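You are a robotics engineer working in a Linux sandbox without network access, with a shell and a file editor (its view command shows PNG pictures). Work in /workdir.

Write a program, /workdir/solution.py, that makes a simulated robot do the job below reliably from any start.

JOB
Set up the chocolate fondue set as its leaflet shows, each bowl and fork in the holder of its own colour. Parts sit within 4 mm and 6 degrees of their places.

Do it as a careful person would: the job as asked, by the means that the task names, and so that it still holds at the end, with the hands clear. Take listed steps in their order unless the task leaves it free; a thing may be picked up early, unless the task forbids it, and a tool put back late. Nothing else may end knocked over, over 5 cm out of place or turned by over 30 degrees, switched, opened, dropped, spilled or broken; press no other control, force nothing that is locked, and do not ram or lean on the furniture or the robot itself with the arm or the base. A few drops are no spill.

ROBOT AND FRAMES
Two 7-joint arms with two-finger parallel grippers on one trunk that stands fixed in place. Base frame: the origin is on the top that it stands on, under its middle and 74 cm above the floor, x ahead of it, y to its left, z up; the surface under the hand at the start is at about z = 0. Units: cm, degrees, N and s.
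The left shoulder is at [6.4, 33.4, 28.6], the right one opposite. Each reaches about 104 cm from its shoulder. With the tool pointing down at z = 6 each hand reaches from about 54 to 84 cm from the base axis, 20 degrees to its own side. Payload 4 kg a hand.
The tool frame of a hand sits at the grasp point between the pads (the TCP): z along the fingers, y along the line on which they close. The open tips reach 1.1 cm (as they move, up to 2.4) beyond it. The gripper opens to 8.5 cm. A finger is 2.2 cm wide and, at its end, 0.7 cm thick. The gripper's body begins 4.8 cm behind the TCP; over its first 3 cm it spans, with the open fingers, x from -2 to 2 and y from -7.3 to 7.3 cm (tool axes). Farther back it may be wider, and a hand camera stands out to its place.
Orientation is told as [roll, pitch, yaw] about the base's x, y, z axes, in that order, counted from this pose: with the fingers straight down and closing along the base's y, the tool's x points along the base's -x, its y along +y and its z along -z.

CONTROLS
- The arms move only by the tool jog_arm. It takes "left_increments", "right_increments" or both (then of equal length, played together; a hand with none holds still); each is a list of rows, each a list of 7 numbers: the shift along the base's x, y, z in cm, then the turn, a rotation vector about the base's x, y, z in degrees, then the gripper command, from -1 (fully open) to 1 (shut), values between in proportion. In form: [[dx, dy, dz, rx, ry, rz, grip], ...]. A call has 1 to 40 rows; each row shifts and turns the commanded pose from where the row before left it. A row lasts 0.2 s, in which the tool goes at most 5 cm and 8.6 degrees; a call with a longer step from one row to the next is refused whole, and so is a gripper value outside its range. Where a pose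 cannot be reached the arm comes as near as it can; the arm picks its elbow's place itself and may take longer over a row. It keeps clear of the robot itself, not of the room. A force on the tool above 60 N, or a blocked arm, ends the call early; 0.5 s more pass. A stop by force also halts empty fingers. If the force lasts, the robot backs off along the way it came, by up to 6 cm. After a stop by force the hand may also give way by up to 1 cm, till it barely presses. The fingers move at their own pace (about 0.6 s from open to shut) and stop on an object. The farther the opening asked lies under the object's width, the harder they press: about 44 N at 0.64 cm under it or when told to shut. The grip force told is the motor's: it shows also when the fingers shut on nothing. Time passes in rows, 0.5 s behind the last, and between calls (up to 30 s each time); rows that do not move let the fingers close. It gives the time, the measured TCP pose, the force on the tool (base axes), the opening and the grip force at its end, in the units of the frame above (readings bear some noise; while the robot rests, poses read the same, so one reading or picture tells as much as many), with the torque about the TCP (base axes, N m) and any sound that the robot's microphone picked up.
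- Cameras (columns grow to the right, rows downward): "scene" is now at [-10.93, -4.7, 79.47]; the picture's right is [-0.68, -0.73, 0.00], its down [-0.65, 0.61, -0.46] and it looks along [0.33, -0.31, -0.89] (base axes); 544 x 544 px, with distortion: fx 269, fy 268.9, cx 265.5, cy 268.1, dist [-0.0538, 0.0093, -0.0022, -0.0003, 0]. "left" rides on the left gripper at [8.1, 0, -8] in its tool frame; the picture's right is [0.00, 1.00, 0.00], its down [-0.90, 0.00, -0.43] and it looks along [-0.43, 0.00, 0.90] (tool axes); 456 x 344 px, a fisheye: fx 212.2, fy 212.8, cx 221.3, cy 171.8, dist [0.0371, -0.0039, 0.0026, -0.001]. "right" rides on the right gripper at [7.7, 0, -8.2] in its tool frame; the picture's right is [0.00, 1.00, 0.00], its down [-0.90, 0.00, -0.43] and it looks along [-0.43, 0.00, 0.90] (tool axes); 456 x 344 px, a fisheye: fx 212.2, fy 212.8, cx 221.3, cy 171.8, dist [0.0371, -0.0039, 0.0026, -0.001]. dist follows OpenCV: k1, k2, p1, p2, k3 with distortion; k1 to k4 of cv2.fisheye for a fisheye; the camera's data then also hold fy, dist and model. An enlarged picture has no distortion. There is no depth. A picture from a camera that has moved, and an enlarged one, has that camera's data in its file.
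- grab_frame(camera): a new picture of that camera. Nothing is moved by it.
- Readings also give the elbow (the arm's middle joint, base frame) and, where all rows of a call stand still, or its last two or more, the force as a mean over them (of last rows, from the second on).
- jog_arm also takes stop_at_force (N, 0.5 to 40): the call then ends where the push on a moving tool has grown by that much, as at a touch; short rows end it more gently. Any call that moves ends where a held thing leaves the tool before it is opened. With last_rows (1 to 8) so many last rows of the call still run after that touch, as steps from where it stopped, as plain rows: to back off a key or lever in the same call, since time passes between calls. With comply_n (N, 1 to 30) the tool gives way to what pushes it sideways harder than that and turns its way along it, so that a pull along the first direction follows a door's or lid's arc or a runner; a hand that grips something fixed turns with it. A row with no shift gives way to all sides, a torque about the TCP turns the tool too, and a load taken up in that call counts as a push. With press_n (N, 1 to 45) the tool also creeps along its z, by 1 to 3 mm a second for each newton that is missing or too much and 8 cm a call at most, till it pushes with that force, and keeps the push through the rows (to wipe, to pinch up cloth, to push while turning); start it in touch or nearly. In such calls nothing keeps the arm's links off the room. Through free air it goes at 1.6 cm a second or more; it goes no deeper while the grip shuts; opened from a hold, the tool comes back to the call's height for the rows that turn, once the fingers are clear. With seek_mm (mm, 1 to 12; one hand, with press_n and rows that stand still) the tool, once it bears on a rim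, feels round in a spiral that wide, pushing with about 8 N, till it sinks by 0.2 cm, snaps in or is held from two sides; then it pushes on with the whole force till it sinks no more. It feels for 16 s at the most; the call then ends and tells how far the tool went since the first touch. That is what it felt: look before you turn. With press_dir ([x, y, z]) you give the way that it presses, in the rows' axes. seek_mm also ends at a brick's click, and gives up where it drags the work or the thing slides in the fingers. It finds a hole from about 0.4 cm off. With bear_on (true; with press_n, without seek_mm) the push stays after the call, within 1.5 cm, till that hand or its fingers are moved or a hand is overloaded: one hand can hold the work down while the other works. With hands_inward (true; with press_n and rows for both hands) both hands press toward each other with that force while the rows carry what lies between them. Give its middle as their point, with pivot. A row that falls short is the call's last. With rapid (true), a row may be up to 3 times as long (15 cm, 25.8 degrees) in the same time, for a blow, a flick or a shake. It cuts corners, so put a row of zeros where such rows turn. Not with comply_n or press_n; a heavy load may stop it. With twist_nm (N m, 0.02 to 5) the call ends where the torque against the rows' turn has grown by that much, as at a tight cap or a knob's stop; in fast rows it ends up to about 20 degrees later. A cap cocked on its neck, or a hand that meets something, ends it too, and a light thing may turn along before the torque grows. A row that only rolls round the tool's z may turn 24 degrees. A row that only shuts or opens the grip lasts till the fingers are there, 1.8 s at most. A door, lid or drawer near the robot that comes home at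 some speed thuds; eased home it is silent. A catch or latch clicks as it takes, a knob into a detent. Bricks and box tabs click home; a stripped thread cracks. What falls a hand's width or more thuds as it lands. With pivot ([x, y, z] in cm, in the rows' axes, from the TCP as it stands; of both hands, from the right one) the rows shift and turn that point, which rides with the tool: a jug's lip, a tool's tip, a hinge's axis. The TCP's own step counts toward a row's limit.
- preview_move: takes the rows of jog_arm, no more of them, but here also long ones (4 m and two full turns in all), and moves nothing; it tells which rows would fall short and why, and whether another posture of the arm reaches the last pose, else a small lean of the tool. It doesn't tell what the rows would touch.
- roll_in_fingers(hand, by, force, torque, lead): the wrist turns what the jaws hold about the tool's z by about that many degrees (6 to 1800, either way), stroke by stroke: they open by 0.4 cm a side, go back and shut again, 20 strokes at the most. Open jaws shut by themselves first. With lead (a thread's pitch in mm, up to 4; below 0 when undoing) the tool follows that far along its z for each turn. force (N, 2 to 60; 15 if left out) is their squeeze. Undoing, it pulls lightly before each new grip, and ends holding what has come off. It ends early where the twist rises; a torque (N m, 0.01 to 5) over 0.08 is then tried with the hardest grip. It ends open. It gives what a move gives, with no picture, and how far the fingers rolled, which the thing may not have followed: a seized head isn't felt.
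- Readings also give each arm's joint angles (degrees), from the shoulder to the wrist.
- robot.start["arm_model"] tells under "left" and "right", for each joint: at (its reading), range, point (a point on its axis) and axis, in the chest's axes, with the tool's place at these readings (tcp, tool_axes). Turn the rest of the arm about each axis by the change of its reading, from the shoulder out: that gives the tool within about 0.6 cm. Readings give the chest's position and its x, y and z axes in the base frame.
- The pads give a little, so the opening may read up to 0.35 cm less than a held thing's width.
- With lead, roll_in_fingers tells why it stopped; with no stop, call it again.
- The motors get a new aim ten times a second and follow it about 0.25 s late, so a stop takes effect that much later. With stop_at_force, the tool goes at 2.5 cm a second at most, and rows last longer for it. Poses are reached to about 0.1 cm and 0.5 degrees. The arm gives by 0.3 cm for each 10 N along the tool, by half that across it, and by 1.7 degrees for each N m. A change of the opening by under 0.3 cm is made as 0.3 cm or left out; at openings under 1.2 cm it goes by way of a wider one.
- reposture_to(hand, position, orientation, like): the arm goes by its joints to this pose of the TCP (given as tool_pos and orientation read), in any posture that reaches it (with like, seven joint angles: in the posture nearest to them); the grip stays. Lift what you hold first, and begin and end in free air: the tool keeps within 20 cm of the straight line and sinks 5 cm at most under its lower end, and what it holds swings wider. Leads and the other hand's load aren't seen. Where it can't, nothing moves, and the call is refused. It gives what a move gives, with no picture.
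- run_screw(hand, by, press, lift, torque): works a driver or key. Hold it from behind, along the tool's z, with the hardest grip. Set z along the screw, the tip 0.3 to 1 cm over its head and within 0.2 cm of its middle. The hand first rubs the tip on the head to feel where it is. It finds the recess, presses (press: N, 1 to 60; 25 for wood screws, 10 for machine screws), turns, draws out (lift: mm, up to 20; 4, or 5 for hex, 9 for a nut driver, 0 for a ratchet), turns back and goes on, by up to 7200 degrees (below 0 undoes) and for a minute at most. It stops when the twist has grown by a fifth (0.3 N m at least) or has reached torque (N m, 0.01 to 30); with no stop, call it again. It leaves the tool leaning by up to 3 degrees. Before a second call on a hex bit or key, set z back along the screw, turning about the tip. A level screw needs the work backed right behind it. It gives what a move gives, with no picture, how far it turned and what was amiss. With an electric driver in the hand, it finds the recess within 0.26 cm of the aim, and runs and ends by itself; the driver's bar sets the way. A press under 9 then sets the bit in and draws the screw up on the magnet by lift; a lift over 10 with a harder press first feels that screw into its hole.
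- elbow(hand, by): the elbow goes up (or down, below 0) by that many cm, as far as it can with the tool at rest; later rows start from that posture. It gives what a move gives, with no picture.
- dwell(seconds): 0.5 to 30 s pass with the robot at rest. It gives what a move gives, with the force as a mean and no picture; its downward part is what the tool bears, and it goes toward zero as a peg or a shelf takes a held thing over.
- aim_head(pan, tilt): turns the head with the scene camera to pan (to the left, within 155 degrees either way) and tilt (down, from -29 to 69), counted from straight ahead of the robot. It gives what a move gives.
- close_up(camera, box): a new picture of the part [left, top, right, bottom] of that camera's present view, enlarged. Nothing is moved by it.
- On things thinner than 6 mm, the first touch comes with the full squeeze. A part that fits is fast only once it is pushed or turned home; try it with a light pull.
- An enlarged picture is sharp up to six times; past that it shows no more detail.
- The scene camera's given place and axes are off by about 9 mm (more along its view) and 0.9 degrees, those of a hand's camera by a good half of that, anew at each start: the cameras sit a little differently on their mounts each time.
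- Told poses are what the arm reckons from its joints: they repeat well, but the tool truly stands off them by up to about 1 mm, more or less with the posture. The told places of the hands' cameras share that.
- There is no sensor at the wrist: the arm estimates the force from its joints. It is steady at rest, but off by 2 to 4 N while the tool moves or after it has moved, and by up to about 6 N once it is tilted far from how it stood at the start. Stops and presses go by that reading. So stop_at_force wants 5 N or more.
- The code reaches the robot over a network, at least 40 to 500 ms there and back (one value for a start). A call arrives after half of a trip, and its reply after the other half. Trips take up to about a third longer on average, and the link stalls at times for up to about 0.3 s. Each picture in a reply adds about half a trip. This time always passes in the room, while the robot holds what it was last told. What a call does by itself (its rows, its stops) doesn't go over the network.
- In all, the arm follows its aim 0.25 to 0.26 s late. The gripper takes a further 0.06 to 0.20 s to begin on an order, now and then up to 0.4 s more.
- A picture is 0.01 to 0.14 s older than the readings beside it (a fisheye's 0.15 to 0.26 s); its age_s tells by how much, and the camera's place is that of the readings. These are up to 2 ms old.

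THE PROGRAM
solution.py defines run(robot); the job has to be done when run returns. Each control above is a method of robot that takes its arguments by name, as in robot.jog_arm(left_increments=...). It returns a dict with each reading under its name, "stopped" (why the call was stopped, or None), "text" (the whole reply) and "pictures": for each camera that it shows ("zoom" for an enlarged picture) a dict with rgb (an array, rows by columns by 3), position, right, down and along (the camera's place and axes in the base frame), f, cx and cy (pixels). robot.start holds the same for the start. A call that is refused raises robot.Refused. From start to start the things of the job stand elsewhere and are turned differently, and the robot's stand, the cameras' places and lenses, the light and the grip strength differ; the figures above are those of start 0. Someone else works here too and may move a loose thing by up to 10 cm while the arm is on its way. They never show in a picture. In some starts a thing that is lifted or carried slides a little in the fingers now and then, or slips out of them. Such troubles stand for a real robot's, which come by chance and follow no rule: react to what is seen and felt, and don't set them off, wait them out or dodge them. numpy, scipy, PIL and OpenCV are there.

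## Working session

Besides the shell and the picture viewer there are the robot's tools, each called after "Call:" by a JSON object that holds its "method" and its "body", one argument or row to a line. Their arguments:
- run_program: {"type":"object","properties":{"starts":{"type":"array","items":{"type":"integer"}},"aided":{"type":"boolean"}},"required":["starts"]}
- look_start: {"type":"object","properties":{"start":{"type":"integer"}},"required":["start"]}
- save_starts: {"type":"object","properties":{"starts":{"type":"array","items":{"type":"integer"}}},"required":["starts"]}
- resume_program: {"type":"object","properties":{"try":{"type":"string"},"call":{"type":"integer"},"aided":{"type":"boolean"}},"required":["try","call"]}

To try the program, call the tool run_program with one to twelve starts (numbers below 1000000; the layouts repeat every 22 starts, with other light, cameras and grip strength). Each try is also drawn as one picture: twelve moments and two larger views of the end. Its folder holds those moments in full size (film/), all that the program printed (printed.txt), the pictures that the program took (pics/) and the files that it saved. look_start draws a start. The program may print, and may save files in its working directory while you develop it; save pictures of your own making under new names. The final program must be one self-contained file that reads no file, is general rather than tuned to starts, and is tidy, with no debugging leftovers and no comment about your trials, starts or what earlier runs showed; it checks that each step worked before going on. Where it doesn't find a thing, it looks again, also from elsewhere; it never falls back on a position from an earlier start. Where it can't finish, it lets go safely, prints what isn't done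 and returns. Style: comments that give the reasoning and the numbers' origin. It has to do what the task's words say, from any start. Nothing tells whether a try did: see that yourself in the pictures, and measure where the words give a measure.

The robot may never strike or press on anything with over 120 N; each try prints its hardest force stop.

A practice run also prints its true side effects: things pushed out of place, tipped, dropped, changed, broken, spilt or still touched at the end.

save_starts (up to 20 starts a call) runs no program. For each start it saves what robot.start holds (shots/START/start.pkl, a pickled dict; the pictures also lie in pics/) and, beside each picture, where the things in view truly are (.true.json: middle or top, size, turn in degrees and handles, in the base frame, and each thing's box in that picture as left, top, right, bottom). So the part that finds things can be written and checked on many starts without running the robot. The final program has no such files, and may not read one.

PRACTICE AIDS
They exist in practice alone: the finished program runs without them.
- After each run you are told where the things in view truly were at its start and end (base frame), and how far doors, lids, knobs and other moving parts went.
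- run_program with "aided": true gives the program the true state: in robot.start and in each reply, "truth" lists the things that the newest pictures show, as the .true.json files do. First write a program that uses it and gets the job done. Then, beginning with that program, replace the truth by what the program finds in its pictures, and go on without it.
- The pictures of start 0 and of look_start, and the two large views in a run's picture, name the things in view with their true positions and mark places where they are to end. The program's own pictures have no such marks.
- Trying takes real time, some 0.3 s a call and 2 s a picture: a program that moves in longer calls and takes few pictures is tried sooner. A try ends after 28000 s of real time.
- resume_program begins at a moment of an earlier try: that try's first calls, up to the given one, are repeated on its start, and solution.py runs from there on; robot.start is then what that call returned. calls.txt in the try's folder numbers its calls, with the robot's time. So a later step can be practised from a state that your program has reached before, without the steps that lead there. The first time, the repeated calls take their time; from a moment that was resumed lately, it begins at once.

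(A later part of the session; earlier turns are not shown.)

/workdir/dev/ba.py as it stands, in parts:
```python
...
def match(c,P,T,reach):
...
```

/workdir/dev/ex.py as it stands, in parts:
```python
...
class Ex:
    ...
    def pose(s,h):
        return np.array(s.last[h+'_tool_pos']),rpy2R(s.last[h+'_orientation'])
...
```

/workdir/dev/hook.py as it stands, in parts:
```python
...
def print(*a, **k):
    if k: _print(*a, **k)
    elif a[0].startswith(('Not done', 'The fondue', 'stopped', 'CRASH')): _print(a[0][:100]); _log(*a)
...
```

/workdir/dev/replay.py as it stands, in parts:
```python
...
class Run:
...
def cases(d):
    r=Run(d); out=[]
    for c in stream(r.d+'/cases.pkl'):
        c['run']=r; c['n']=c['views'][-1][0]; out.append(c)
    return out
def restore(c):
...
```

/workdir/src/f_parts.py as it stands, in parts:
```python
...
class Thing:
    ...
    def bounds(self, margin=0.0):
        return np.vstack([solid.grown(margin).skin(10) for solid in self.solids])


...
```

```bash
cd /workdir; grep -h "Setback" runs/018_*/log.txt runs/017_*/log.txt | sed 's/[0-9.]\+/N/g' | sort | uniq -c | sort -rn; grep -n -B6 "no free way" runs/018_start12/log.txt | cut -c1-220 | head -60
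```

```text
     13   !! Setback in look_for : the blue fork was not found
     12   !! Setback in travel : FORCED the held thing left the tool
     11   !! Setback in look_for : the yellow fork was not found
     11   !! Setback in look_for : the red fork was not found
      8   !! Setback in look_for : the green fork was not found
      7   !! Setback in take : there is no room to take it
      6   !! Setback in take : it is not where it was
      6   !! Setback in route : there is no free way
      5   !! Setback in travel : the arm fell short
      2   !! Setback in travel : stopped in row N (right hand): the held thing left the tool; the commanded pose is now the measured one
      2   !! Setback in hover : it cannot be set in as it is held
      1   !! Setback in take : the fingers met something
639-    #634 jog 9 rows t=1249 [ 42.02 -32.96  40.08] F [-1.3, 0.6, -1.9] w 8.53 q [-5  7 -5 82  1 92 -1] 
640-    route top 40 n 10 cpu 0.0
641-    #637 jog 9 rows t=1253 [ 36.57 -13.89  40.07] F [-1.4, 1.8, -2.6] w 8.53 q [ 15   8 -20  82   3  92  -3] 
642-    route top 40 n 10 cpu 0.0
643-    #640 jog 9 rows t=1257 [21.24 -0.37 40.03] F [-1.8, 0.4, -1.6] w 8.53 q [ 35   9 -36  82   5  91  -6] 
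644-   cands 0.33 [  2.56 -25.05  13.91] tilt 143.3; 0.19 [  1.55 -25.45  15.45] tilt 149.7; 0.15 [ -2.51 -18.14   1.5 ] tilt 89.3; 0.13 [ -0.21 -42.59   1.54] tilt 89.6;
645:  !! Setback in route : there is no free way
--
723-    #738 jog 9 rows t=1448 [ 41.98 -32.91  40.07] F [-1.8, 0.9, -3.3] w 8.53 q [14  6 16 83 -1 92  2] 
724-    route top 40 n 10 cpu 0.0
725-    #741 jog 9 rows t=1452 [ 36.49 -13.83  40.1 ] F [-2.4, 1.7, -2.9] w 8.53 q [32  6 -1 82  0 91 -1] 
726-    route top 40 n 10 cpu 0.0
727-    #744 jog 9 rows t=1456 [21.15 -0.28 40.04] F [-1.9, -0.2, -2.1] w 8.53 q [ 50   7 -17  82   2  91  -3] 
728-   cands 0.35 [  2.45 -24.57  14.25] tilt 143.1; 0.25 [  0.58 -41.74   4.26] tilt 102.0; 0.18 [34.72 12.1  15.82] tilt 178.1; 0.17 [34.8  12.18 15.74] tilt 177.9;
729:  !! Setback in route : there is no free way
--
906-    #954 jog 9 rows t=1859 [ 42.06 -32.95  40.03] F [-2.4, 0.3, -1.7] w 8.53 q [-4  6 -5 83  1 91 -1] 
907-    route top 40 n 10 cpu 0.0
908-    #957 jog 9 rows t=1863 [ 36.61 -13.88  40.11] F [-1.5, 0.5, -1.2] w 8.53 q [ 14   7 -20  82   2  91  -2] 
909-    route top 40 n 10 cpu 0.0
910-    #960 jog 9 rows t=1867 [21.2  -0.34 40.07] F [-2.1, 1.3, -1.6] w 8.53 q [ 35   8 -35  82   5  91  -5] 
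911-   cands 0.56 [ -5.77 -26.62   6.45] tilt 52.6; 0.27 [-10.04 -37.17   8.38] tilt 52.6; 0.20 [ -7.54 -28.92   3.93] tilt 43.8; 0.19 [  8.02 -26.54  12.61] tilt 126.7;
912:  !! Setback in route : there is no free way
913-    #963 jog 1 rows t=1878 [21.25 -0.36 40.08] F [-1.9, 1.1, -1.5] w 8.53 q [ 35   8 -35  82   4  91  -5] 
914-    #964 jog 1 rows t=1879 [21.25 -0.35 40.19] F [-2.5, 0.0, -1.1] w 8.53 q [ 35   8 -35  82   4  91  -5] 
915-    #965 jog 1 rows t=1880 [21.25 -0.35 40.18] F [-2.5, -0.1, -1.2] w 8.53 q [ 35   8 -35  82   4  91  -5] 
916:  !! Setback in route : there is no free way
--
947-    #1003 jog 9 rows t=1952 [ 41.98 -32.94  40.  ] F [-1.3, 0.6, -3.4] w 8.53 q [-21   7 -25  82   3  91  -3] 
948-    route top 40 n 10 cpu 0.0
949-    #1006 jog 9 rows t=1956 [ 36.54 -13.88  40.02] F [-1.6, 0.9, -1.2] w 8.53 q [  0   9 -38  82   5  91  -5] 
950-    route top 40 n 10 cpu 0.0
951-    #1009 jog 9 rows t=1960 [21.22 -0.24 40.  ] F [-1.8, 1.0, -2.1] w 8.53 q [ 22  12 -54  81  10  92 -10] 
952-   cands 0.34 [ -8.56 -35.07   9.88] tilt 51.8; 0.28 [ -9.52 -36.33   9.84] tilt 54.7; 0.19 [ -9.57 -36.27   9.81] tilt 54.5; 0.17 [-12.09 -25.36  12.96] tilt 127.8;
953:  !! Setback in route : there is no free way
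```

```bash
cd /workdir; grep -h -B3 "arm fell short" runs/018_*/log.txt runs/017_*/log.txt | cut -c1-330; grep -h -B7 "not where it was" runs/018_*/log.txt runs/017_*/log.txt | cut -c1-200
```

```text
    #1035 jog 17 rows t=2122 [ 21.06 -16.03  20.95] F [-0.9, 2.8, -0.4] w 0.4 q [ -95  -18 -118  118  -18   74    4] 
    #1037 jog 20 rows t=2129 [ 38.61 -46.11  21.  ] F [-0.2, -1.4, 0.3] w 0.4 q [-162  -31 -129   98   -9   74   54] 
    #1043 jog 25 rows t=2138 [ 31.66 -64.04  21.03] F [-1.7, 1.4, 0.5] w 0.4 q [-175  -58  -86   95  -39   83  110] 
  !! Setback in travel : the arm fell short
--
    #1049 jog 1 rows t=2147 [ 31.72 -63.97  24.5 ] F [-1.4, -0.1, 0.9] w 8.47 q [-175  -59  -80   92  -40   90  113] 
    route top 24 n 20 cpu 0.0
    #1050 jog 24 rows t=2148 [ 31.67 -63.92  24.61] F [0.1, 1.0, 0.5] w 8.47 q [-175  -51  -90   91  -32   84  102] 
  !! Setback in travel : the arm fell short
--
    #1063 jog 10 rows t=2172 [ 46.22 -45.24  29.92] F [0.3, 2.4, 1.5] w 8.47 q [-161  -24 -123   88  -20   79   22] 
    route top 30 n 11 cpu 0.0
    #1071 jog 10 rows t=2182 [ 37.32 -60.86  29.93] F [0.4, 2.3, 1.0] w 8.47 q [-175  -44  -84   88  -44   96   47] 
  !! Setback in travel : the arm fell short
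--
    #1084 jog 10 rows t=2204 [ 46.19 -45.32  30.11] F [-0.3, 1.7, 1.5] w 8.47 q [-161  -24 -122   87  -20   80   23] 
    route top 30 n 11 cpu 0.0
    #1092 jog 10 rows t=2214 [ 37.11 -61.08  30.07] F [-0.3, 1.1, 1.3] w 8.47 q [-175  -40  -90   88  -40   91   41] 
  !! Setback in travel : the arm fell short
--
    #1105 jog 10 rows t=2235 [ 46.08 -45.25  29.99] F [-0.3, 2.7, -0.9] w 8.47 q [-162  -24 -123   88  -20   80   23] 
    route top 30 n 11 cpu 0.0
    #1113 jog 10 rows t=2245 [ 37.04 -61.1   30.  ] F [-1.2, 0.7, -1.7] w 8.47 q [-175  -39  -91   88  -39   90   41] 
  !! Setback in travel : the arm fell short
== burner cup #26 [ 41.75 -50.11  -0.  ] tilt 0.0 cost 3.6 polar [ 39.99 -25.6    3.11  -4.39] lean 15 slant 15 w 4.8 way [0. 0. 1.] cpu 0.9
    route top 28 n 12 cpu 0.0
    #27 jog 12 rows t=78 [ 42.05 -50.28  10.02] F [-0.4, 0.8, -0.8] w 6.64 q [-34  38 -11  97   6  61  -9] 
  measure burner cup 0.96 [ 41.78 -50.19   0.02] tilt 0.0 vs truth [-0.02  0.11 -0.03] tilt 0 foot 0.0 yaw 135
    #30 jog 1 rows t=81 [ 42.12 -50.34  10.12] F [-0.3, 0.0, -0.7] w 6.64 q [-34  38 -11  97   6  61  -9] 
    #31 jog 15 rows t=84 [ 42.12 -50.34   3.05] F [-0.7, 1.2, 0.1] w 6.59 q [-33  46 -10  99   7  51 -10] 
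  measure burner cup 0.06 [ 41.78 -50.19   0.02] tilt 0.0 vs truth [-1.32 -7.59 -0.03] tilt 0 foot 0.0 yaw 133
  !! Setback in take : it is not where it was
--
   cands 0.48 [ 17.96 -21.48   9.66] tilt 127.0; 0.48 [ 14.91 -21.64   1.3 ] tilt 92.7; 0.36 [ 21.63 -22.38  12.43] tilt 143.1; 0.36 [ 22.14 -21.49  13.34] tilt 147.0;
  measure green fork 0.60 [ 18.19 -21.49   9.9 ] tilt 128.3 vs truth [ 1.62 -0.55  4.1 ] tilt 93 foot -0.2 yaw 13
  REFIND green fork True #1187 [ 18.19 -21.49   9.9 ] tilt 128.3 [([22.3, -18.9, 1.0], 93)] cpu 10.5
== green fork #1187 [ 18.19 -21.49   9.9 ] tilt 128.3 cost 51.8 polar [ 26.94  34.15   3.67 -14.62] lean 54 slant 74 w 1.2 way [0. 0. 1.] cpu 0.7
    route top 17 n 12 cpu 0.0
    #1188 jog 16 rows t=2323 [ 28.18 -17.9   10.56] F [-3.7, 2.3, -0.7] w 2.35 q [ 21  53 -11  92  -1  89 -11] 
  measure green fork 0.25 [ 18.19 -21.49   9.9 ] tilt 128.3 vs truth [ 1.62 -0.55  4.1 ] tilt 93 foot -0.2 yaw 13
  !! Setback in take : it is not where it was
--
   cands 0.53 [ 50.07 -16.89   0.06] tilt 87.1; 0.39 [ 26.   -18.21   4.08] tilt 105.0; 0.38 [ 25.76 -18.45   3.37] tilt 101.8; 0.38 [ 26.   -18.2    4.08] tilt 105.1;
  measure blue fork 0.56 [ 50.07 -16.89   0.04] tilt 87.0 
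  REFIND blue fork True #490 [ 50.07 -16.89   0.04] tilt 87.0 [] cpu 10.9
== blue fork #490 [ 50.07 -16.89   0.04] tilt 87.0 cost 50.8 polar [ 35.12  25.15   2.73 -19.66] lean 0 slant 87 w 1.2 way [0. 0. 1.] cpu 0.8
    route top 15 n 12 cpu 0.0
    #491 jog 15 rows t=920 [ 37.5  -17.84   9.79] F [0.5, 1.2, 0.1] w 2.3 q [ 30  24   6 122  -4  33 -16] 
  measure blue fork 0.50 [ 50.1  -16.87  -0.04] tilt 86.7 
  !! Setback in take : it is not where it was
--
   cands 0.60 [ 30.5  -47.21  15.64] tilt 177.0; 0.46 [ 30.65 -47.12  17.75] tilt 176.7; 0.31 [ 28.4  -33.11   5.46] tilt 103.5; 0.24 [ 30.1  -57.09  -0.13] tilt 77.2;
  measure green fork 0.76 [ 30.53 -47.18  16.08] tilt 177.0 vs truth [ 1.14 -7.02  6.14] tilt 90 foot 1.4 yaw -95
  REFIND green fork True #1271 [ 30.53 -47.18  16.08] tilt 177.0 [([29.0, -40.3, 2.2], 90)] cpu 12.7
== green fork #1271 [ 30.53 -47.18  16.08] tilt 177.0 cost 80.6 polar [ 28.95 -31.36   5.17  -7.9 ] lean 54 slant 127 w 1.2 way [ 0.88 -0.4   0.26] cpu 2.0
    route top 19 n 21 cpu 0.2
    #1272 jog 19 rows t=2436 [ 36.36 -50.57   7.25] F [0.4, 1.6, -0.4] w 2.37 q [-32  63   5  72  -7 100  -1] 
  measure green fork 0.02 [ 30.53 -47.18  16.08] tilt 177.0 vs truth [ 1.14 -7.02  6.14] tilt 90 foot 1.4 yaw -95
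  !! Setback in take : it is not where it was
--
== red fork #552 [13.78  1.77  0.8 ] tilt 0.0 cost 0.0 polar [35.64 77.39 15.45 -3.49] lean 0 slant 0 w 1.2 way [0. 0. 1.] cpu 0.3
    route top 22 n 9 cpu 0.0
    #553 jog 8 rows t=1093 [13.09  2.43 22.43] F [-0.6, 1.1, 0.4] w 2.96 q [ 62  14 -20 108   5  59 -10] 
  measure red fork 0.97 [13.02  1.89  0.82] tilt 3.5 vs truth [-0.02  0.06  0.06] tilt 3 foot 0.8 yaw -0
    #556 jog 1 rows t=1096 [13.2   2.5  22.42] F [-1.3, 1.2, 2.0] w 2.96 q [ 59  15 -20 107   2  60  -5] 
    #557 jog 15 rows t=1100 [13.21  2.52 15.28] F [-1.0, 2.1, 1.4] w 2.96 q [ 61  21 -19 114   4  46  -7] 
  measure red fork 0.15 [13.02  1.89  0.82] tilt 3.5 vs truth [ 0.88 -0.04  0.06] tilt 4 foot 0.8 yaw 1
  !! Setback in take : it is not where it was
--
    #761 jog 1 rows t=1536 [ -0.36 -22.86  20.09] F [-1.7, -0.5, -1.1] w 8.51 q [ 50   7 -42 133 -10  68 -23] 
    #762 jog 1 rows t=1537 [ -0.37 -22.87  20.09] F [-1.7, -0.6, -1.2] w 8.51 q [ 50   7 -42 133 -10  68 -23] 
  !! GAVE UP red fork t=1537
== yellow fork #762 [13.09 -2.77  0.8 ] tilt 0.0 cost 0.0 polar [31.13 76.8  15.54  0.12] lean 5 slant 5 w 1.2 way [0. 0. 1.] cpu 0.3
    route top 38 n 29 cpu 3.3
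    #763 jog 20 rows t=1545 [13.39 -2.83 22.49] F [1.1, 0.9, 0.9] w 3.04 q [ 45  13 -38 111   9  64  -9] 
  measure yellow fork 0.27 [13.09 -2.77  0.8 ] tilt 0.0 vs truth [ 1.69 -0.17  0.05] tilt 7 foot 0.7 yaw 1
  !! Setback in take : it is not where it was
```

```bash
cd /workdir; python3 - <<'E'
import re,glob,numpy as np
for f in sorted(glob.glob('runs/01[3-8]*/log.txt')):
    Q=np.array([[int(x) for x in m.split()] for m in re.findall(r' q \[([^\]]*)\]',open(f).read())])
    if len(Q): print(f[5:-8],len(Q),'min',Q.min(0),'max',Q.max(0))
E
grep -n "jog" runs/018_start8/log.txt | awk '{print}' | sed -n '/#99[0-9]/,/#1043/p' | cut -c1-140 | tail -30; grep -l "fell short" runs/*/log.txt; grep -h reposture runs/0*/calls.txt | head
```

```text
013_start0 9 min [-72 -13 -28  82 -15  52 -64] max [ 42  29  36 135   4  91  58]
013_start2 9 min [-44   1 -17  82 -14  57 -64] max [ 50  41  49 112   2  92  66]
013_start3 8 min [-35  -4 -28  82  -4  66 -67] max [ 41   8  36 117   4  91  62]
013_start4 9 min [-30 -13 -24  82  -4  55 -61] max [ 44  33  40 123   3  91  60]
013_start5 9 min [-22 -14 -10  82 -10  53 -64] max [ 56  30  52 123   4  92  55]
013_start6 9 min [-66 -11 -20  82 -18  46 -67] max [ 48  24  46 136   5  91  56]
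014_start0 157 min [-79 -15 -52  82 -36  25 -77] max [ 96  50  42 143  57  91  58]
014_start2 170 min [-66  -6 -28  64 -49  25 -64] max [ 50  59  49 139  22  96  66]
014_start3 170 min [-73  -6 -29  72 -28  21 -66] max [ 41  53  36 143   6  92  62]
014_start4 178 min [ -79  -13  -37   82  -36   24 -102] max [ 65  46  62 140  26  91  60]
014_start5 173 min [-56 -14 -43  82 -22  23 -65] max [ 57  50  52 140  15  91 100]
014_start6 170 min [ -75  -13  -48   82  -30   22 -112] max [ 48  49  46 140  11 107  56]
015_start2 629 min [ -71  -78  -24   67  -63   24 -111] max [175  68 150 142  72 117  85]
015_start7 735 min [-134  -30  -74   76  -49   14  -73] max [ 44  62  72 140  69 105  94]
017_start10 265 min [-66 -14 -59  82 -36  22 -88] max [ 56  54  49 139  18 102  71]
017_start11 212 min [-81  -9 -53  83 -42  17 -76] max [ 65  58  64 138  32 104 101]
017_start12 195 min [ -62  -15  -43   82  -45   26 -120] max [116  48  57 140  37  91  66]
017_start7 182 min [-71  -9 -43  73 -42  22 -66] max [ 44  52  40 139  21  91  63]
017_start8 180 min [-76 -17 -42  82 -24  22 -96] max [ 50  52  39 138  15  91  63]
017_start9 185 min [-93 -11 -40  77 -24  23 -66] max [ 48  50  44 140  13  91  61]
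018_start12 589 min [ -92  -36  -68   69  -61   22 -111] max [115  59  79 140  44 100  66]
018_start7 634 min [-139  -35  -66   70  -35   22  -82] max [ 86  63  75 140  36 113  66]
018_start8 489 min [-176  -64 -150   82  -62   22  -95] max [ 72  52  50 141  27  98 114]
941:    #992 jog 1 rows t=2024 [ 11.63 -15.46  15.17] F [-1.8, 0.9, 1.1] w 8.47 q [ 37   9 -48 136  15  48  18] 
942:    #993 jog 4 rows t=2026 [ 11.63 -15.48  19.87] F [-1.5, 0.4, 0.6] w 8.47 q [ 31  -1 -48 131   6  58  32] 
943:    #994 jog 1 rows t=2027 [ 11.59 -15.48  19.87] F [-2.0, 0.1, 0.3] w 8.47 q [ 31  -1 -48 131   6  58  32] 
947:    #995 jog 8 rows t=2029 [11.88 -6.65 22.33] F [1.3, 1.5, 0.9] w 3.04 q [ 32   3 -47 122   3  56  -1] 
949:    #998 jog 3 rows t=2033 [10.54 -6.49 22.32] F [-1.6, 1.0, 0.9] w 3.04 q [ 40   6 -50 120  12  60 -16] 
950:    #999 jog 15 rows t=2036 [10.52 -6.46 15.26] F [-1.4, 0.6, 2.6] w 3.04 q [ 48  16 -46 128  23  47 -30] 
953:    #1002 jog 1 rows t=2040 [10.52 -6.46 15.28] F [-1.2, 0.6, 3.0] w 1.2 q [ 48  16 -46 128  23  47 -30] 
954:    #1003 jog 9 rows t=2042 [10.48 -6.49 23.3 ] F [-1.0, 0.8, -0.9] w 1.2 q [ 40   5 -49 118  10  62 -15] 
957:    #1004 jog 9 rows t=2046 [17.64 -9.35 24.02] F [-2.0, 2.5, 1.5] w 0.0 q [ 28   2 -40 118   6  63 -10] FORCED the held thing left the 
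959:    #1005 jog 1 rows t=2047 [17.64 -9.35 24.02] F [-2.0, 2.6, 1.6] w 1.01 q [ 28   2 -40 118   6  63 -10] 
960:    #1006 jog 1 rows t=2048 [17.62 -9.36 24.16] F [0.2, 1.3, 1.1] w 1.01 q [ 28   2 -40 118   6  63  -9] 
961:    #1007 jog 1 rows t=2049 [17.62 -9.35 24.16] F [0.3, 1.4, 1.2] w 8.47 q [ 28   2 -40 118   6  63  -9] 
963:    #1008 jog 13 rows t=2052 [ 19.64 -10.26  24.46] F [-0.8, 2.8, 0.6] w 8.47 q [ 24  -1 -34 119  -1  61 -64] 
965:    #1011 jog 13 rows t=2057 [18.41 -7.99 24.41] F [-1.1, 0.3, 0.1] w 8.47 q [ 27   2 -37 118   1  61  -1] 
967:    #1014 jog 13 rows t=2062 [15.88 -8.36 24.49] F [1.1, 0.4, 1.1] w 8.47 q [ 28   0 -40 119   0  61  67] 
970:    #1017 jog 20 rows t=2074 [ -2.13 -12.8   14.58] F [0.2, 0.5, 1.8] w 8.47 q [ -2 -34 -80 138 -41  57 -16]  the right forearm leant on
972:    #1021 jog 27 rows t=2085 [ -2.51 -12.01  14.5 ] F [-0.4, 2.1, 1.8] w 8.47 q [ -16  -16 -124  132   -6   44   65] 
978:    #1025 jog 29 rows t=2100 [  3.43 -10.83   9.94] F [1.5, 0.2, 1.4] w 1.48 q [ -79  -23 -140  138  -40   46  -12] 
980:    #1029 jog 1 rows t=2104 [  3.43 -10.92   9.88] F [-0.7, 0.8, 1.4] w 1.48 q [ -86  -21 -150  138  -36   43  -16] 
981:    #1030 jog 15 rows t=2107 [  3.45 -10.97   2.65] F [2.0, 1.2, 4.5] w 1.44 q [ -87  -38 -148  141  -62   38   12] 
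984:    #1033 jog 1 rows t=2111 [  3.47 -10.94   2.64] F [1.2, 0.9, 4.7] w 0.4 q [ -87  -38 -148  141  -62   38   12] 
985:    #1034 jog 8 rows t=2113 [  3.45 -10.99  10.07] F [-0.8, 0.5, 1.0] w 0.4 q [ -77  -23 -137  137  -40   47  -11] 
989:    #1035 jog 17 rows t=2122 [ 21.06 -16.03  20.95] F [-0.9, 2.8, -0.4] w 0.4 q [ -95  -18 -118  118  -18   74    4] 
990:    #1037 jog 20 rows t=2129 [ 38.61 -46.11  21.  ] F [-0.2, -1.4, 0.3] w 0.4 q [-162  -31 -129   98   -9   74   54] 
991:    #1043 jog 25 rows t=2138 [ 31.66 -64.04  21.03] F [-1.7, 1.4, 0.5] w 0.4 q [-175  -58  -86   95  -39   83  110] 
runs/015_start2/log.txt
runs/018_start8/log.txt
3 18.0 s reposture_to
26 43.5 s reposture_to
```

```bash
cd /workdir; grep -h "leant" runs/*/log.txt | cut -c1-330; grep -il "leant" runs/*/log.txt; sed -n 966,980p runs/018_start8/log.txt | cut -c1-300; python3 - <<'E'
import sys;sys.path.insert(0,'/workdir/dev')
from replay import *
r=Run('018_start8'); print(r.calls[1017][2]['text']); 
for n in (1015,1016,1018,1019,1020,1021): print(n,r.calls[n][0],r.calls[n][2].get('right_elbow'))
E
```

```text
    #643 jog 20 rows t=1614 [  0.42 -76.38  17.83] F [0.7, 0.8, 1.0] w 8.51 q [ 36 -46 103 103  50  72  11] stopped in row 20 (right hand): the arm was blocked (upper arm on some the right upper arm leant on something, up to 74 N hardest press of base, trunk or arm so far: 74 N stops so far: 1
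    #659 jog 20 rows t=1662 [  0.24 -76.15  16.68] F [2.7, 1.7, 1.3] w 8.51 q [ 36 -49 102 103  51  72  15]  the right upper arm leant on something, up to 28 N hardest press of base, trunk or arm so far: 74 N stops so far: 1
    #662 jog 9 rows t=1667 [  0.98 -76.37  16.97] F [1.2, 1.4, 1.4] w 7.18 q [ 36 -46 104 104  49  69  19] stopped in row 3 (right hand): the arm was blocked (upper arm on somet the right upper arm leant on something, up to 97 N hardest press of base, trunk or arm so far: 95 N stops so far: 2
    #807 jog 8 rows t=1990 [ 10.71 -56.42  32.03] F [2.8, 1.0, 0.3] w 8.51 q [ 35 -50  48 114  36 102 -70] stopped in row 8 (right hand): the arm was blocked (upper arm on somet the right upper arm leant on something, up to 64 N hardest press of base, trunk or arm so far: 95 N stops so far: 3
    #808 jog 1 rows t=1991 [ 10.7  -56.38  32.12] F [2.4, 0.3, 0.0] w 8.51 q [ 35 -50  48 114  36 102 -69]  the right upper arm leant on something, up to 11 N hardest press of base, trunk or arm so far: 95 N stops so far: 3
    #809 jog 1 rows t=1992 [ 10.7  -56.39  32.12] F [2.4, 0.3, 0.0] w 8.51 q [ 35 -50  48 114  36 102 -69]  the right upper arm leant on something, up to 8 N hardest press of base, trunk or arm so far: 95 N stops so far: 3
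    #810 jog 1 rows t=1992 [ 10.7  -56.39  32.12] F [2.4, 0.2, 0.0] w 8.51 q [ 35 -50  48 114  36 102 -69]  the right upper arm leant on something, up to 8 N hardest press of base, trunk or arm so far: 95 N stops so far: 3
    #811 jog 26 rows t=1998 [ 9.99 -9.35 31.94] F [3.6, 1.1, 1.1] w 8.51 q [139 -16  44 114  12  78 -18]  the right upper arm leant on something, up to 8 N hardest press of base, trunk or arm so far: 95 N stops so far: 3
    #826 jog 8 rows t=2018 [ 12.07 -56.46  32.05] F [0.8, 2.8, 1.1] w 8.51 q [ 37 -48  50 113  36 101 -70] stopped in row 8 (right hand): the arm was blocked (upper arm on somet the right upper arm leant on something, up to 85 N hardest press of base, trunk or arm so far: 95 N stops so far: 4
    #845 jog 8 rows t=2044 [ 10.68 -56.51  32.04] F [4.1, 2.8, 1.2] w 8.51 q [ 35 -50  48 114  36 102 -70]  the right upper arm leant on something, up to 54 N hardest press of base, trunk or arm so far: 95 N stops so far: 4
    #897 jog 8 rows t=2154 [ 10.9  -56.51  32.  ] F [1.6, 1.2, 1.0] w 8.51 q [ 37 -51  48 113  36 103 -70] stopped in row 8 (right hand): the arm was blocked (upper arm on somet the right upper arm leant on something, up to 59 N hardest press of base, trunk or arm so far: 95 N stops so far: 5
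    #898 jog 1 rows t=2155 [ 10.87 -56.48  32.  ] F [1.7, 0.7, 1.1] w 8.51 q [ 37 -51  48 113  36 103 -70]  the right upper arm leant on something, up to 11 N hardest press of base, trunk or arm so far: 95 N stops so far: 5
    #899 jog 1 rows t=2156 [ 10.83 -56.55  32.07] F [1.5, 1.2, 1.1] w 8.51 q [ 37 -51  48 113  36 103 -70]  the right upper arm leant on something, up to 12 N hardest press of base, trunk or arm so far: 95 N stops so far: 5
    #900 jog 1 rows t=2157 [ 10.82 -56.55  32.07] F [1.5, 1.3, 1.1] w 8.51 q [ 37 -51  48 113  36 103 -70]  the right upper arm leant on something, up to 11 N hardest press of base, trunk or arm so far: 95 N stops so far: 5
    #901 jog 23 rows t=2162 [ 15.24 -18.98  22.61] F [2.0, -0.3, 1.6] w 3.04 q [143 -25  64 130  19  72 -31]  the right upper arm leant on something, up to 9 N hardest press of base, trunk or arm so far: 95 N stops so far: 5
    #1023 jog 8 rows t=2434 [ 10.88 -56.46  32.13] F [3.2, 1.6, -0.1] w 8.51 q [ 36 -51  48 114  36 103 -70] stopped in row 8 (right hand): the arm was blocked (upper arm on somet the right upper arm leant on something, up to 83 N hardest press of base, trunk or arm so far: 95 N stops so far: 6
    #1024 jog 1 rows t=2434 [ 10.84 -56.48  32.12] F [2.7, 1.3, -0.4] w 8.51 q [ 36 -51  48 114  36 103 -70]  the right upper arm leant on something, up to 15 N hardest press of base, trunk or arm so far: 95 N stops so far: 6
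    #1042 jog 8 rows t=2461 [ 10.68 -56.55  32.11] F [3.0, 2.3, 0.5] w 8.51 q [ 36 -50  48 113  36 103 -70] stopped in row 8 (right hand): the arm was blocked (upper arm on somet the right upper arm leant on something, up to 68 N hardest press of base, trunk or arm so far: 95 N stops so far: 7
    #1043 jog 1 rows t=2461 [ 10.73 -56.55  32.06] F [1.2, 2.4, 1.3] w 8.51 q [ 36 -50  48 113  36 102 -70]  the right upper arm leant on something, up to 6 N hardest press of base, trunk or arm so far: 95 N stops so far: 7
    #1044 jog 1 rows t=2462 [ 10.74 -56.57  32.13] F [1.7, 1.9, 0.5] w 8.51 q [ 36 -50  48 113  36 103 -70]  the right upper arm leant on something, up to 7 N hardest press of base, trunk or arm so far: 95 N stops so far: 7
    #1045 jog 1 rows t=2463 [ 10.74 -56.57  32.13] F [1.7, 1.9, 0.4] w 8.51 q [ 36 -50  48 113  36 103 -70]  the right upper arm leant on something, up to 7 N hardest press of base, trunk or arm so far: 95 N stops so far: 7
    #1046 jog 26 rows t=2469 [10.12 -9.35 31.9 ] F [3.7, 0.8, 0.6] w 8.51 q [141 -16  46 114  12  78 -19]  the right upper arm leant on something, up to 7 N hardest press of base, trunk or arm so far: 95 N stops so far: 7
    #1061 jog 8 rows t=2488 [ 11.96 -56.45  32.12] F [2.2, 1.2, 1.3] w 8.51 q [ 38 -49  49 113  36 102 -71] stopped in row 8 (right hand): the arm was blocked (upper arm on somet the right upper arm leant on something, up to 77 N hardest press of base, trunk or arm so far: 95 N stops so far: 8
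    #1114 jog 8 rows t=2607 [ 10.62 -56.64  32.2 ] F [3.2, 2.0, -0.5] w 8.51 q [ 36 -51  48 113  36 104 -70]  the right upper arm leant on something, up to 49 N hardest press of base, trunk or arm so far: 95 N stops so far: 8
    #1117 jog 10 rows t=2641 [ 21.84 -43.29  16.46] F [2.8, 1.5, 0.7] w 8.51 q [ 64 -39  76 138  34  60 -99]  the right upper arm leant on something, up to 7 N hardest press of base, trunk or arm so far: 95 N stops so far: 9
    #1165 jog 8 rows t=2749 [ 10.81 -56.6   32.15] F [3.3, 2.7, 0.0] w 8.51 q [ 35 -50  48 113  36 102 -68]  the right upper arm leant on something, up to 38 N hardest press of base, trunk or arm so far: 95 N stops so far: 9
    #1168 jog 10 rows t=2783 [ 21.51 -43.95  15.89] F [1.4, 0.8, -0.6] w 8.51 q [ 62 -38  79 139  33  57 -97]  the right upper arm leant on something, up to 20 N hardest press of base, trunk or arm so far: 95 N stops so far: 9
    #1213 jog 8 rows t=2886 [ 10.66 -56.65  32.29] F [3.7, 2.5, 0.0] w 8.51 q [ 36 -50  48 113  36 103 -68]  the right upper arm leant on something, up to 14 N hardest press of base, trunk or arm so far: 95 N stops so far: 9
    #1216 jog 11 rows t=2920 [ 27.15 -39.73  18.76] F [1.9, 2.5, -0.1] w 8.51 q [ 75 -23  74 135  27  55 -97]  the right upper arm leant on something, up to 19 N hardest press of base, trunk or arm so far: 95 N stops so far: 9
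    #1265 jog 8 rows t=2996 [ 10.95 -56.49  31.98] F [2.5, 1.8, -1.3] w 8.51 q [ 36 -50  49 113  36 102 -69] stopped in row 8 (right hand): the arm was blocked (upper arm on somet the right upper arm leant on something, up to 76 N hardest press of base, trunk or arm so far: 95 N stops so far: 10
    #1266 jog 1 rows t=2997 [ 10.94 -56.49  31.98] F [2.7, 1.9, -1.2] w 8.51 q [ 36 -50  49 113  36 102 -69]  the right upper arm leant on something, up to 25 N hardest press of base, trunk or arm so far: 95 N stops so far: 10
    #1267 jog 1 rows t=2998 [ 10.93 -56.49  32.09] F [1.6, 1.8, -0.3] w 8.51 q [ 35 -50  49 113  36 102 -69]  the right upper arm leant on something, up to 8 N hardest press of base, trunk or arm so far: 95 N stops so far: 10
    #1324 jog 8 rows t=3126 [ 10.99 -56.49  31.88] F [2.6, 1.4, -0.9] w 8.51 q [ 36 -50  49 114  36 102 -69] stopped in row 8 (right hand): the arm was blocked (upper arm on somet the right upper arm leant on something, up to 70 N hardest press of base, trunk or arm so far: 95 N stops so far: 11
    #1325 jog 1 rows t=3127 [ 10.96 -56.5   31.89] F [2.4, 1.5, -0.3] w 8.51 q [ 36 -50  49 114  36 102 -69]  the right upper arm leant on something, up to 19 N hardest press of base, trunk or arm so far: 95 N stops so far: 11
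    #1326 jog 1 rows t=3128 [ 10.96 -56.51  31.98] F [2.2, 1.8, -1.1] w 8.51 q [ 36 -50  49 113  36 102 -69]  the right upper arm leant on something, up to 6 N hardest press of base, trunk or arm so far: 95 N stops so far: 11
    #1327 jog 1 rows t=3128 [ 10.94 -56.51  31.98] F [2.2, 1.9, -1.2] w 8.51 q [ 36 -50  49 113  36 102 -69]  the right upper arm leant on something, up to 5 N hardest press of base, trunk or arm so far: 95 N stops so far: 11
    #1343 jog 8 rows t=3154 [ 12.19 -56.44  32.17] F [1.0, 1.8, 0.1] w 8.51 q [ 37 -49  49 113  36 101 -70] stopped in row 8 (right hand): the arm was blocked (upper arm on somet the right upper arm leant on something, up to 86 N hardest press of base, trunk or arm so far: 95 N stops so far: 12
    #1362 jog 8 rows t=3182 [ 12.08 -56.49  32.1 ] F [-0.1, 0.8, -0.8] w 8.51 q [ 37 -48  50 113  36 101 -70] stopped in row 8 (right hand): the arm was blocked (upper arm on somet the right upper arm leant on something, up to 80 N hardest press of base, trunk or arm so far: 95 N stops so far: 13
    #1381 jog 8 rows t=3208 [ 10.74 -56.51  32.06] F [0.9, 1.7, -0.2] w 8.51 q [ 35 -49  49 113  36 102 -68] stopped in row 8 (right hand): the arm was blocked (upper arm on somet the right upper arm leant on something, up to 66 N hardest press of base, trunk or arm so far: 95 N stops so far: 14
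    #1382 jog 1 rows t=3209 [ 10.74 -56.53  32.05] F [1.1, 1.8, -0.3] w 8.51 q [ 35 -49  49 113  36 102 -68]  the right upper arm leant on something, up to 9 N hardest press of base, trunk or arm so far: 95 N stops so far: 14
    #722 jog 10 rows t=1420 [  1.24 -18.95  20.52] F [-2.1, 1.2, -1.9] w 8.53 q [ 17 -36 -47 138 -27  71  16]  the right forearm leant on something, up to 24 N
    #1017 jog 20 rows t=2074 [ -2.13 -12.8   14.58] F [0.2, 0.5, 1.8] w 8.47 q [ -2 -34 -80 138 -41  57 -16]  the right forearm leant on something, up to 26 N
runs/015_start2/log.txt
runs/018_start12/log.txt
runs/018_start8/log.txt
    route top 24 n 10 cpu 0.0
    #1014 jog 13 rows t=2062 [15.88 -8.36 24.49] F [1.1, 0.4, 1.1] w 8.47 q [ 28   0 -40 119   0  61  67] 
   cands 0.63 [10.76 -8.84  0.77] tilt 90.5; 0.63 [10.75 -8.84  0.78] tilt 90.6; 0.62 [10.75 -8.84  0.81] tilt 90.7; 0.62 [10.74 -8.84  0.8 ] tilt 90.7;
    route top 24 n 18 cpu 0.0
    #1017 jog 20 rows t=2074 [ -2.13 -12.8   14.58] F [0.2, 0.5, 1.8] w 8.47 q [ -2 -34 -80 138 -41  57 -16]  the right forearm leant on something, up to 26 N
    route top 21 n 24 cpu 0.2
    #1021 jog 27 rows t=2085 [ -2.51 -12.01  14.5 ] F [-0.4, 2.1, 1.8] w 8.47 q [ -16  -16 -124  132   -6   44   65] 
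   cands 0.58 [10.67 -8.69  0.93] tilt 91.4; 0.57 [10.67 -8.69  0.93] tilt 91.4; 0.57 [10.67 -8.69  0.92] tilt 91.4; 0.57 [10.66 -8.69  0.92] tilt 91.3;
  measure green fork 0.55 [10.67 -8.7   0.89] tilt 91.3 vs truth [-0.05  0.07 -0.08] tilt 91 foot 0.0 yaw -84
  REFIND green fork True #1024 [10.67 -8.7   0.89] tilt 91.3 [([3.3, -11.0, 0.8], 91)] cpu 8.2
== green fork #1024 [10.67 -8.7   0.89] tilt 91.3 cost 64.2 polar [ 22.28  96.61   2.98 -79.89] lean 18 slant 109 w 0.4 way [0. 0. 1.] cpu 0.7
    route top 16 n 27 cpu 0.6
    #1025 jog 29 rows t=2100 [  3.43 -10.83   9.94] F [1.5, 0.2, 1.4] w 1.48 q [ -79  -23 -140  138  -40   46  -12] 
  measure green fork 0.68 [10.71 -8.78  0.71] tilt 90.7 vs truth [-0.03  0.03 -0.18] tilt 91 foot 0.0 yaw -87
    #1029 jog 1 rows t=2104 [  3.43 -10.92   9.88] F [-0.7, 0.8, 1.4] w 1.48 q [ -86  -21 -150  138  -36   43  -16] 
t: 2073.6
left_tool_pos: [62.54, 33.0, 33.23]
left_orientation: [0.0, 0.0, 45.9]
left_wrist_force: [0.8, -3.6, 1.7]
left_moment: [0.32, 0.02, -0.12]
left_grip_width: 8.51
left_finger_force: 0.1
left_joint angles: [-159.2, -46.9, -112.2, 48.4, 135.7, -104.3, -21.1]
left_elbow: [34.6, 20.6, 56.9]
right_tool_pos: [-2.13, -12.8, 14.58]
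right_orientation: [-0.1, -0.5, -145.7]
right_wrist_force: [0.2, 0.5, 1.8]
right_moment: [-0.01, 0.0, 0.17]
right_grip_width: 8.47
right_finger_force: 0.0
right_joint angles: [-2.2, -33.8, -80.5, 137.5, -41.3, 57.0, -16.3]
right_elbow: [-17.91, -33.1, 63.19]
right joints allow a turn about the tool's z of: [210.0, -240.0]
the right forearm leant on something, up to 26 N
chest position: [0.01, -0.02, 28.59]
chest axes: [[1.0, 0.0001, -0.0004], [-0.0001, 1.0, 0.0003], [0.0004, -0.0003, 1.0]]
head pan, tilt: [-33.8, 62.8]
1015 dwell [5.79, -33.91, 70.7]
1016 close_up None
1018 elbow [1.3, -31.71, 70.4]
1019 dwell [1.3, -31.71, 70.4]
1020 close_up None
1021 jog_arm [-6.1, -31.2, 68.89]
```

```bash
cd /workdir; python3 - <<'E'
import sys;sys.path.insert(0,'/workdir/dev')
from replay import *
for d in ['017_start%d'%i for i in range(7,13)]+['015_start2']:
    for c in cases(d):
        if c['kind']=='measure':
            j,t,V=restore(c)
            B=np.vstack([x.bounds() for x in (j.board,j.rack,*j.parts)]); print(d,B.min(0),B.max(0), j.leaflet.pose and j.leaflet.pose.p); break
E
ls shots
```

```text
017_start7 [  3.02 -84.54  -0.  ] [44.97 -5.43 16.3 ] [ -1.78 -48.13   0.  ]
017_start8 [  2.85 -68.26  -0.  ] [44.16  7.89 16.3 ] [ -1.52 -37.26   0.  ]
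017_start9 [  2.64 -83.65  -0.  ] [44.95 -0.02 16.3 ] [ -0.9  -48.13   0.  ]
017_start10 [  2.27 -77.31  -0.  ] [43.33  0.42 16.3 ] [ -2.01 -35.15   0.  ]
017_start11 [ -2.58 -77.91  -0.  ] [42.9  -0.56 16.3 ] [ -0.69 -40.56   0.  ]
017_start12 [  1.43 -79.83  -0.  ] [44.62 -2.06 16.3 ] [ -1.86 -42.13   0.  ]
015_start2 [  3.99 -89.39  -0.  ] [ 43.44 -16.48  16.3 ] [ -0.4  -45.82   0.  ]
0
1
10
11
12
13
14
15
16
17
18
19
2
3
4
5
6
7
8
9
```

```bash
cd /workdir; grep -n -B7 -A1 "DROP" runs/01[0-7]*/log.txt | grep -v "015_" | cut -c1-230; grep -l "left the tool" runs/0*/log.txt runs/0*/printed.txt
```

```text
runs/014_start6/log.txt-284-  measure blue fork 0.86 [ 11.17 -19.03   0.8 ] tilt 3.5 
runs/014_start6/log.txt-285-    #269 jog 1 rows t=476 [ 12.17 -18.75  23.12] F [0.6, 1.6, -0.2] w 2.95 q [ 15  -2 -46 126  -2  72   8] 
runs/014_start6/log.txt-286-    #270 jog 15 rows t=480 [ 12.13 -18.81  16.12] F [0.5, 1.2, 0.7] w 2.95 q [ 21  10 -47 134   5  55  -4] 
runs/014_start6/log.txt-287-  measure blue fork 0.75 [ 11.14 -19.05   0.82] tilt 3.7 
runs/014_start6/log.txt-288-    #273 jog 1 rows t=483 [ 12.15 -18.8   16.13] F [0.7, 1.0, 0.6] w 1.15 q [ 21  10 -47 134   5  55  -4] 
runs/014_start6/log.txt-289-    #274 jog 9 rows t=486 [ 12.1  -18.73  24.18] F [1.5, 1.0, -1.6] w 1.15 q [ 15  -3 -44 124  -3  74  10] 
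runs/014_start6/log.txt-290-    route top 36 n 32 cpu 0.2 posture [43.96 78.19 -1.15]
runs/014_start6/log.txt:291:  DROP
runs/014_start6/log.txt-292-    #275 jog 40 rows t=490 [ 20.51 -21.99  36.14] F [-0.5, 0.4, 0.8] w 0.0 q [  1  -6 -29 104  -3  98   8] stopped in row 15 (right hand): the held thing left the tool; the comm heard: thud
--
--
--
--
--
--
--
--
--
--
--
--
--
--
--
--
--
--
--
--
--
--
--
--
--
--
--
runs/017_start10/log.txt-399-    #351 jog 1 rows t=643 [  8.17 -16.63  22.61] F [0.0, 0.5, 0.8] w 2.96 q [ 28   0 -48 125  -2  70   4] 
runs/017_start10/log.txt-400-    #352 jog 15 rows t=646 [  8.2  -16.67  15.54] F [0.0, 1.8, 0.8] w 2.96 q [ 35  13 -48 134   6  54 -10] 
runs/017_start10/log.txt-401-  measure green fork 0.82 [  7.24 -16.86   0.76] tilt 3.2 vs truth [ 0.07  0.13 -0.  ] tilt 3 foot 0.8 yaw -1
runs/017_start10/log.txt-402-  measure green fork 0.85 [  7.24 -16.87   0.72] tilt 3.2 vs truth [ 0.07  0.09 -0.04] tilt 3 foot 0.8 yaw -1
runs/017_start10/log.txt-403-    #355 jog 1 rows t=650 [  8.17 -16.66  15.56] F [-1.0, 1.8, 1.3] w 1.16 q [ 35  13 -48 134   6  54  -9] 
runs/017_start10/log.txt-404-    #356 jog 9 rows t=653 [  8.19 -16.69  23.59] F [-0.1, -0.7, 1.0] w 1.16 q [ 28  -1 -48 124  -3  73   5] 
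runs/017_start10/log.txt-405-    route top 26 n 13 cpu 0.0
runs/017_start10/log.txt:406:  DROP
runs/017_start10/log.txt-407-    #357 jog 10 rows t=655 [ 18.04 -18.6   24.56] F [-0.8, 0.3, 1.4] w 0.0 q [ 14   2 -34 120   0  75   1] stopped in row 9 (right hand): the held thing left the tool; the comma heard: thud
--
runs/017_start11/log.txt-351-    #312 jog 1 rows t=534 [14.18 -8.13 22.54] F [-0.3, 0.3, 0.7] w 2.97 q [ 25   8 -48 118   3  63   2] 
runs/017_start11/log.txt-352-    #313 jog 15 rows t=537 [14.17 -8.16 15.49] F [0.2, 1.1, 3.7] w 2.97 q [ 32  17 -44 126  11  48  -7] 
runs/017_start11/log.txt-353-  measure red fork 0.89 [13.2  -8.17  0.8 ] tilt 3.5 vs truth [-0.03  0.03  0.04] tilt 3 foot 0.8 yaw -1
runs/017_start11/log.txt-354-  measure red fork 0.92 [13.18 -8.2   0.74] tilt 3.5 vs truth [-0.04 -0.01 -0.02] tilt 3 foot 0.8 yaw -1
runs/017_start11/log.txt-355-    #316 jog 1 rows t=540 [14.16 -8.16 15.51] F [0.5, 0.5, 2.6] w 1.15 q [ 32  17 -44 126  11  48  -7] 
runs/017_start11/log.txt-356-    #317 jog 9 rows t=542 [14.1  -8.18 23.47] F [1.1, -0.9, 1.7] w 1.15 q [ 25   7 -47 117   2  65   4] 
runs/017_start11/log.txt-357-    route top 32 n 28 cpu 0.1
runs/017_start11/log.txt:358:  DROP
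runs/017_start11/log.txt-359-    #318 jog 19 rows t=547 [ 27.59 -23.39  31.45] F [0.2, -2.2, 2.1] w 0.0 q [ -1  -5 -20 110  -3  80   6] stopped in row 19 (right hand): the held thing left the tool; the comm heard: thud
runs/011_start1/log.txt
runs/014_start6/log.txt
runs/015_start2/log.txt
runs/015_start7/log.txt
runs/017_start10/log.txt
runs/017_start11/log.txt
runs/018_start12/log.txt
runs/018_start7/log.txt
runs/018_start8/log.txt
```

```bash
cd /workdir; python3 - <<'E'
import re,glob,numpy as np
for f in sorted(glob.glob('runs/01[147]*/log.txt')):
    part=None; out=[]
    for l in open(f):
        m=re.match(r'== (.*?) #',l)
        if m: part=m[1]
        m=re.match(r'  load (\S+) held \[(.*?)\] \[(.*?)\] slid \[(.*?)\]',l)
        if m:
            r=np.array(m[3].split(),float); s=np.array(m[4].split(),float)
            if np.linalg.norm(r)>3 or np.linalg.norm(s)>0.3 and 'fork' not in part or np.linalg.norm(s)>.6: out.append('%s r%s s%s'%(part,r.round(0),s.round(1)))
        if 'DROP' in l: out.append('DROP '+part)
    print(f[5:-8],list(dict.fromkeys(out)))
E
```

```text
011_start1 ['leg 1 r[ 0.  8. -0.] s[ 1.  -0.  -1.4]', 'leg 1 r[ 0. 12.  0.] s[ 0.9 -0.  -0.3]', 'leg 1 r[0. 3. 0.] s[-0.1 -0.   0.1]', 'leg 1 r[ 0. 13.  0.] s[ 0.8 -0.  -0.2]', 'leg 2 r[-0.  1.  0.] s[ 0.1  0.  -0.3]', 'leg 3 r[0. 9. 0.] s[ 0.6 -0.  -0.2]', 'red bowl r[ 2. -1.  5.] s[ 0.  -0.  -0.1]', 'red bowl r[ 2. -0.  5.] s[ 0.1 -0.  -0.2]', 'yellow bowl r[-0.  0.  1.] s[-0.   0.  -0.3]', 'yellow bowl r[-1.  1.  1.] s[ 0.1  0.  -0.5]', 'blue fork r[-0.  4.  0.] s[ 0.5  0.  -0. ]', 'blue fork r[-0.  1.  1.] s[-0.5  0.   0.5]']
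014_start0 ['leg 1 r[-0.  3.  0.] s[ 0.2  0.  -0. ]', 'blue bowl r[ 0. -1. -4.] s[-0.1 -0.1 -0.2]', 'yellow bowl r[ 1. -2.  5.] s[-0.1  0.1  0. ]', 'blue fork r[-0.  6.  0.] s[0.8 0.  0.2]', 'blue fork r[-0.  7.  0.] s[0.9 0.  0.1]', 'blue fork r[-0. 13.  0.] s[ 1.9  0.1 -0.4]', 'blue fork r[-0.  6.  0.] s[0.9 0.  0. ]', 'blue fork r[-0.  6.  0.] s[0.8 0.  0. ]', 'blue fork r[-0. 10.  1.] s[1.4 0.  0. ]']
014_start2 ['leg 1 r[0. 5. 0.] s[ 0.2 -0.   0.1]', 'yellow bowl r[-3. -1. -4.] s[-0.1  0.  -0. ]', 'green bowl r[ 0. -0.  3.] s[ 0.  -0.   0.1]']
014_start3 ['burner cup r[-3. -0. -4.] s[-0.1  0.  -0.1]', 'yellow bowl r[-3. -2. -5.] s[-0.2  0.1 -0.2]', 'red fork r[ 0. -6.  0.] s[-1.2  0.   0.5]']
014_start4 ['leg 2 r[ 0.  3. -0.] s[ 0.1  0.  -0.1]', 'blue bowl r[ 0. -1. -3.] s[-0.1 -0.  -0.1]', 'red bowl r[ 1. -1.  3.] s[-0.1  0.  -0. ]', 'yellow bowl r[ 0. -2.  3.] s[-0.1  0.1 -0.2]']
014_start5 ['tea light r[-1. -0. -3.] s[ 0.  -0.   0.1]', 'blue bowl r[ 2. -2.  3.] s[-0.2 -0.1 -0.1]', 'red bowl r[ 0. -0.  4.] s[-0. -0. -0.]', 'green fork r[ 0.  7. -0.] s[ 1.3 -0.1  0.3]']
014_start6 ['red bowl r[-1. -1. -5.] s[-0.1 -0.   0.1]', 'yellow bowl r[-4. -1. -3.] s[-0.1  0.1 -0.1]', 'green bowl r[ 1. -0.  6.] s[-0. -0.  0.]', 'DROP blue fork', 'green fork r[ 0.  4. -0.] s[0.4 0.  0.4]']
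017_start10 ['leg 1 r[ 0.  3. -0.] s[ 0.2 -0.1 -0.2]', 'leg 2 r[ 0.  3. -0.] s[ 0.3 -0.  -0. ]', 'pot r[ 0. -5. -2.] s[-0.4 -0.   0.3]', 'pot r[ 0. -4. -3.] s[-0.4 -0.1  0.3]', 'DROP green fork']
017_start11 ['DROP red fork']
017_start12 []
017_start7 []
017_start8 []
017_start9 []
```

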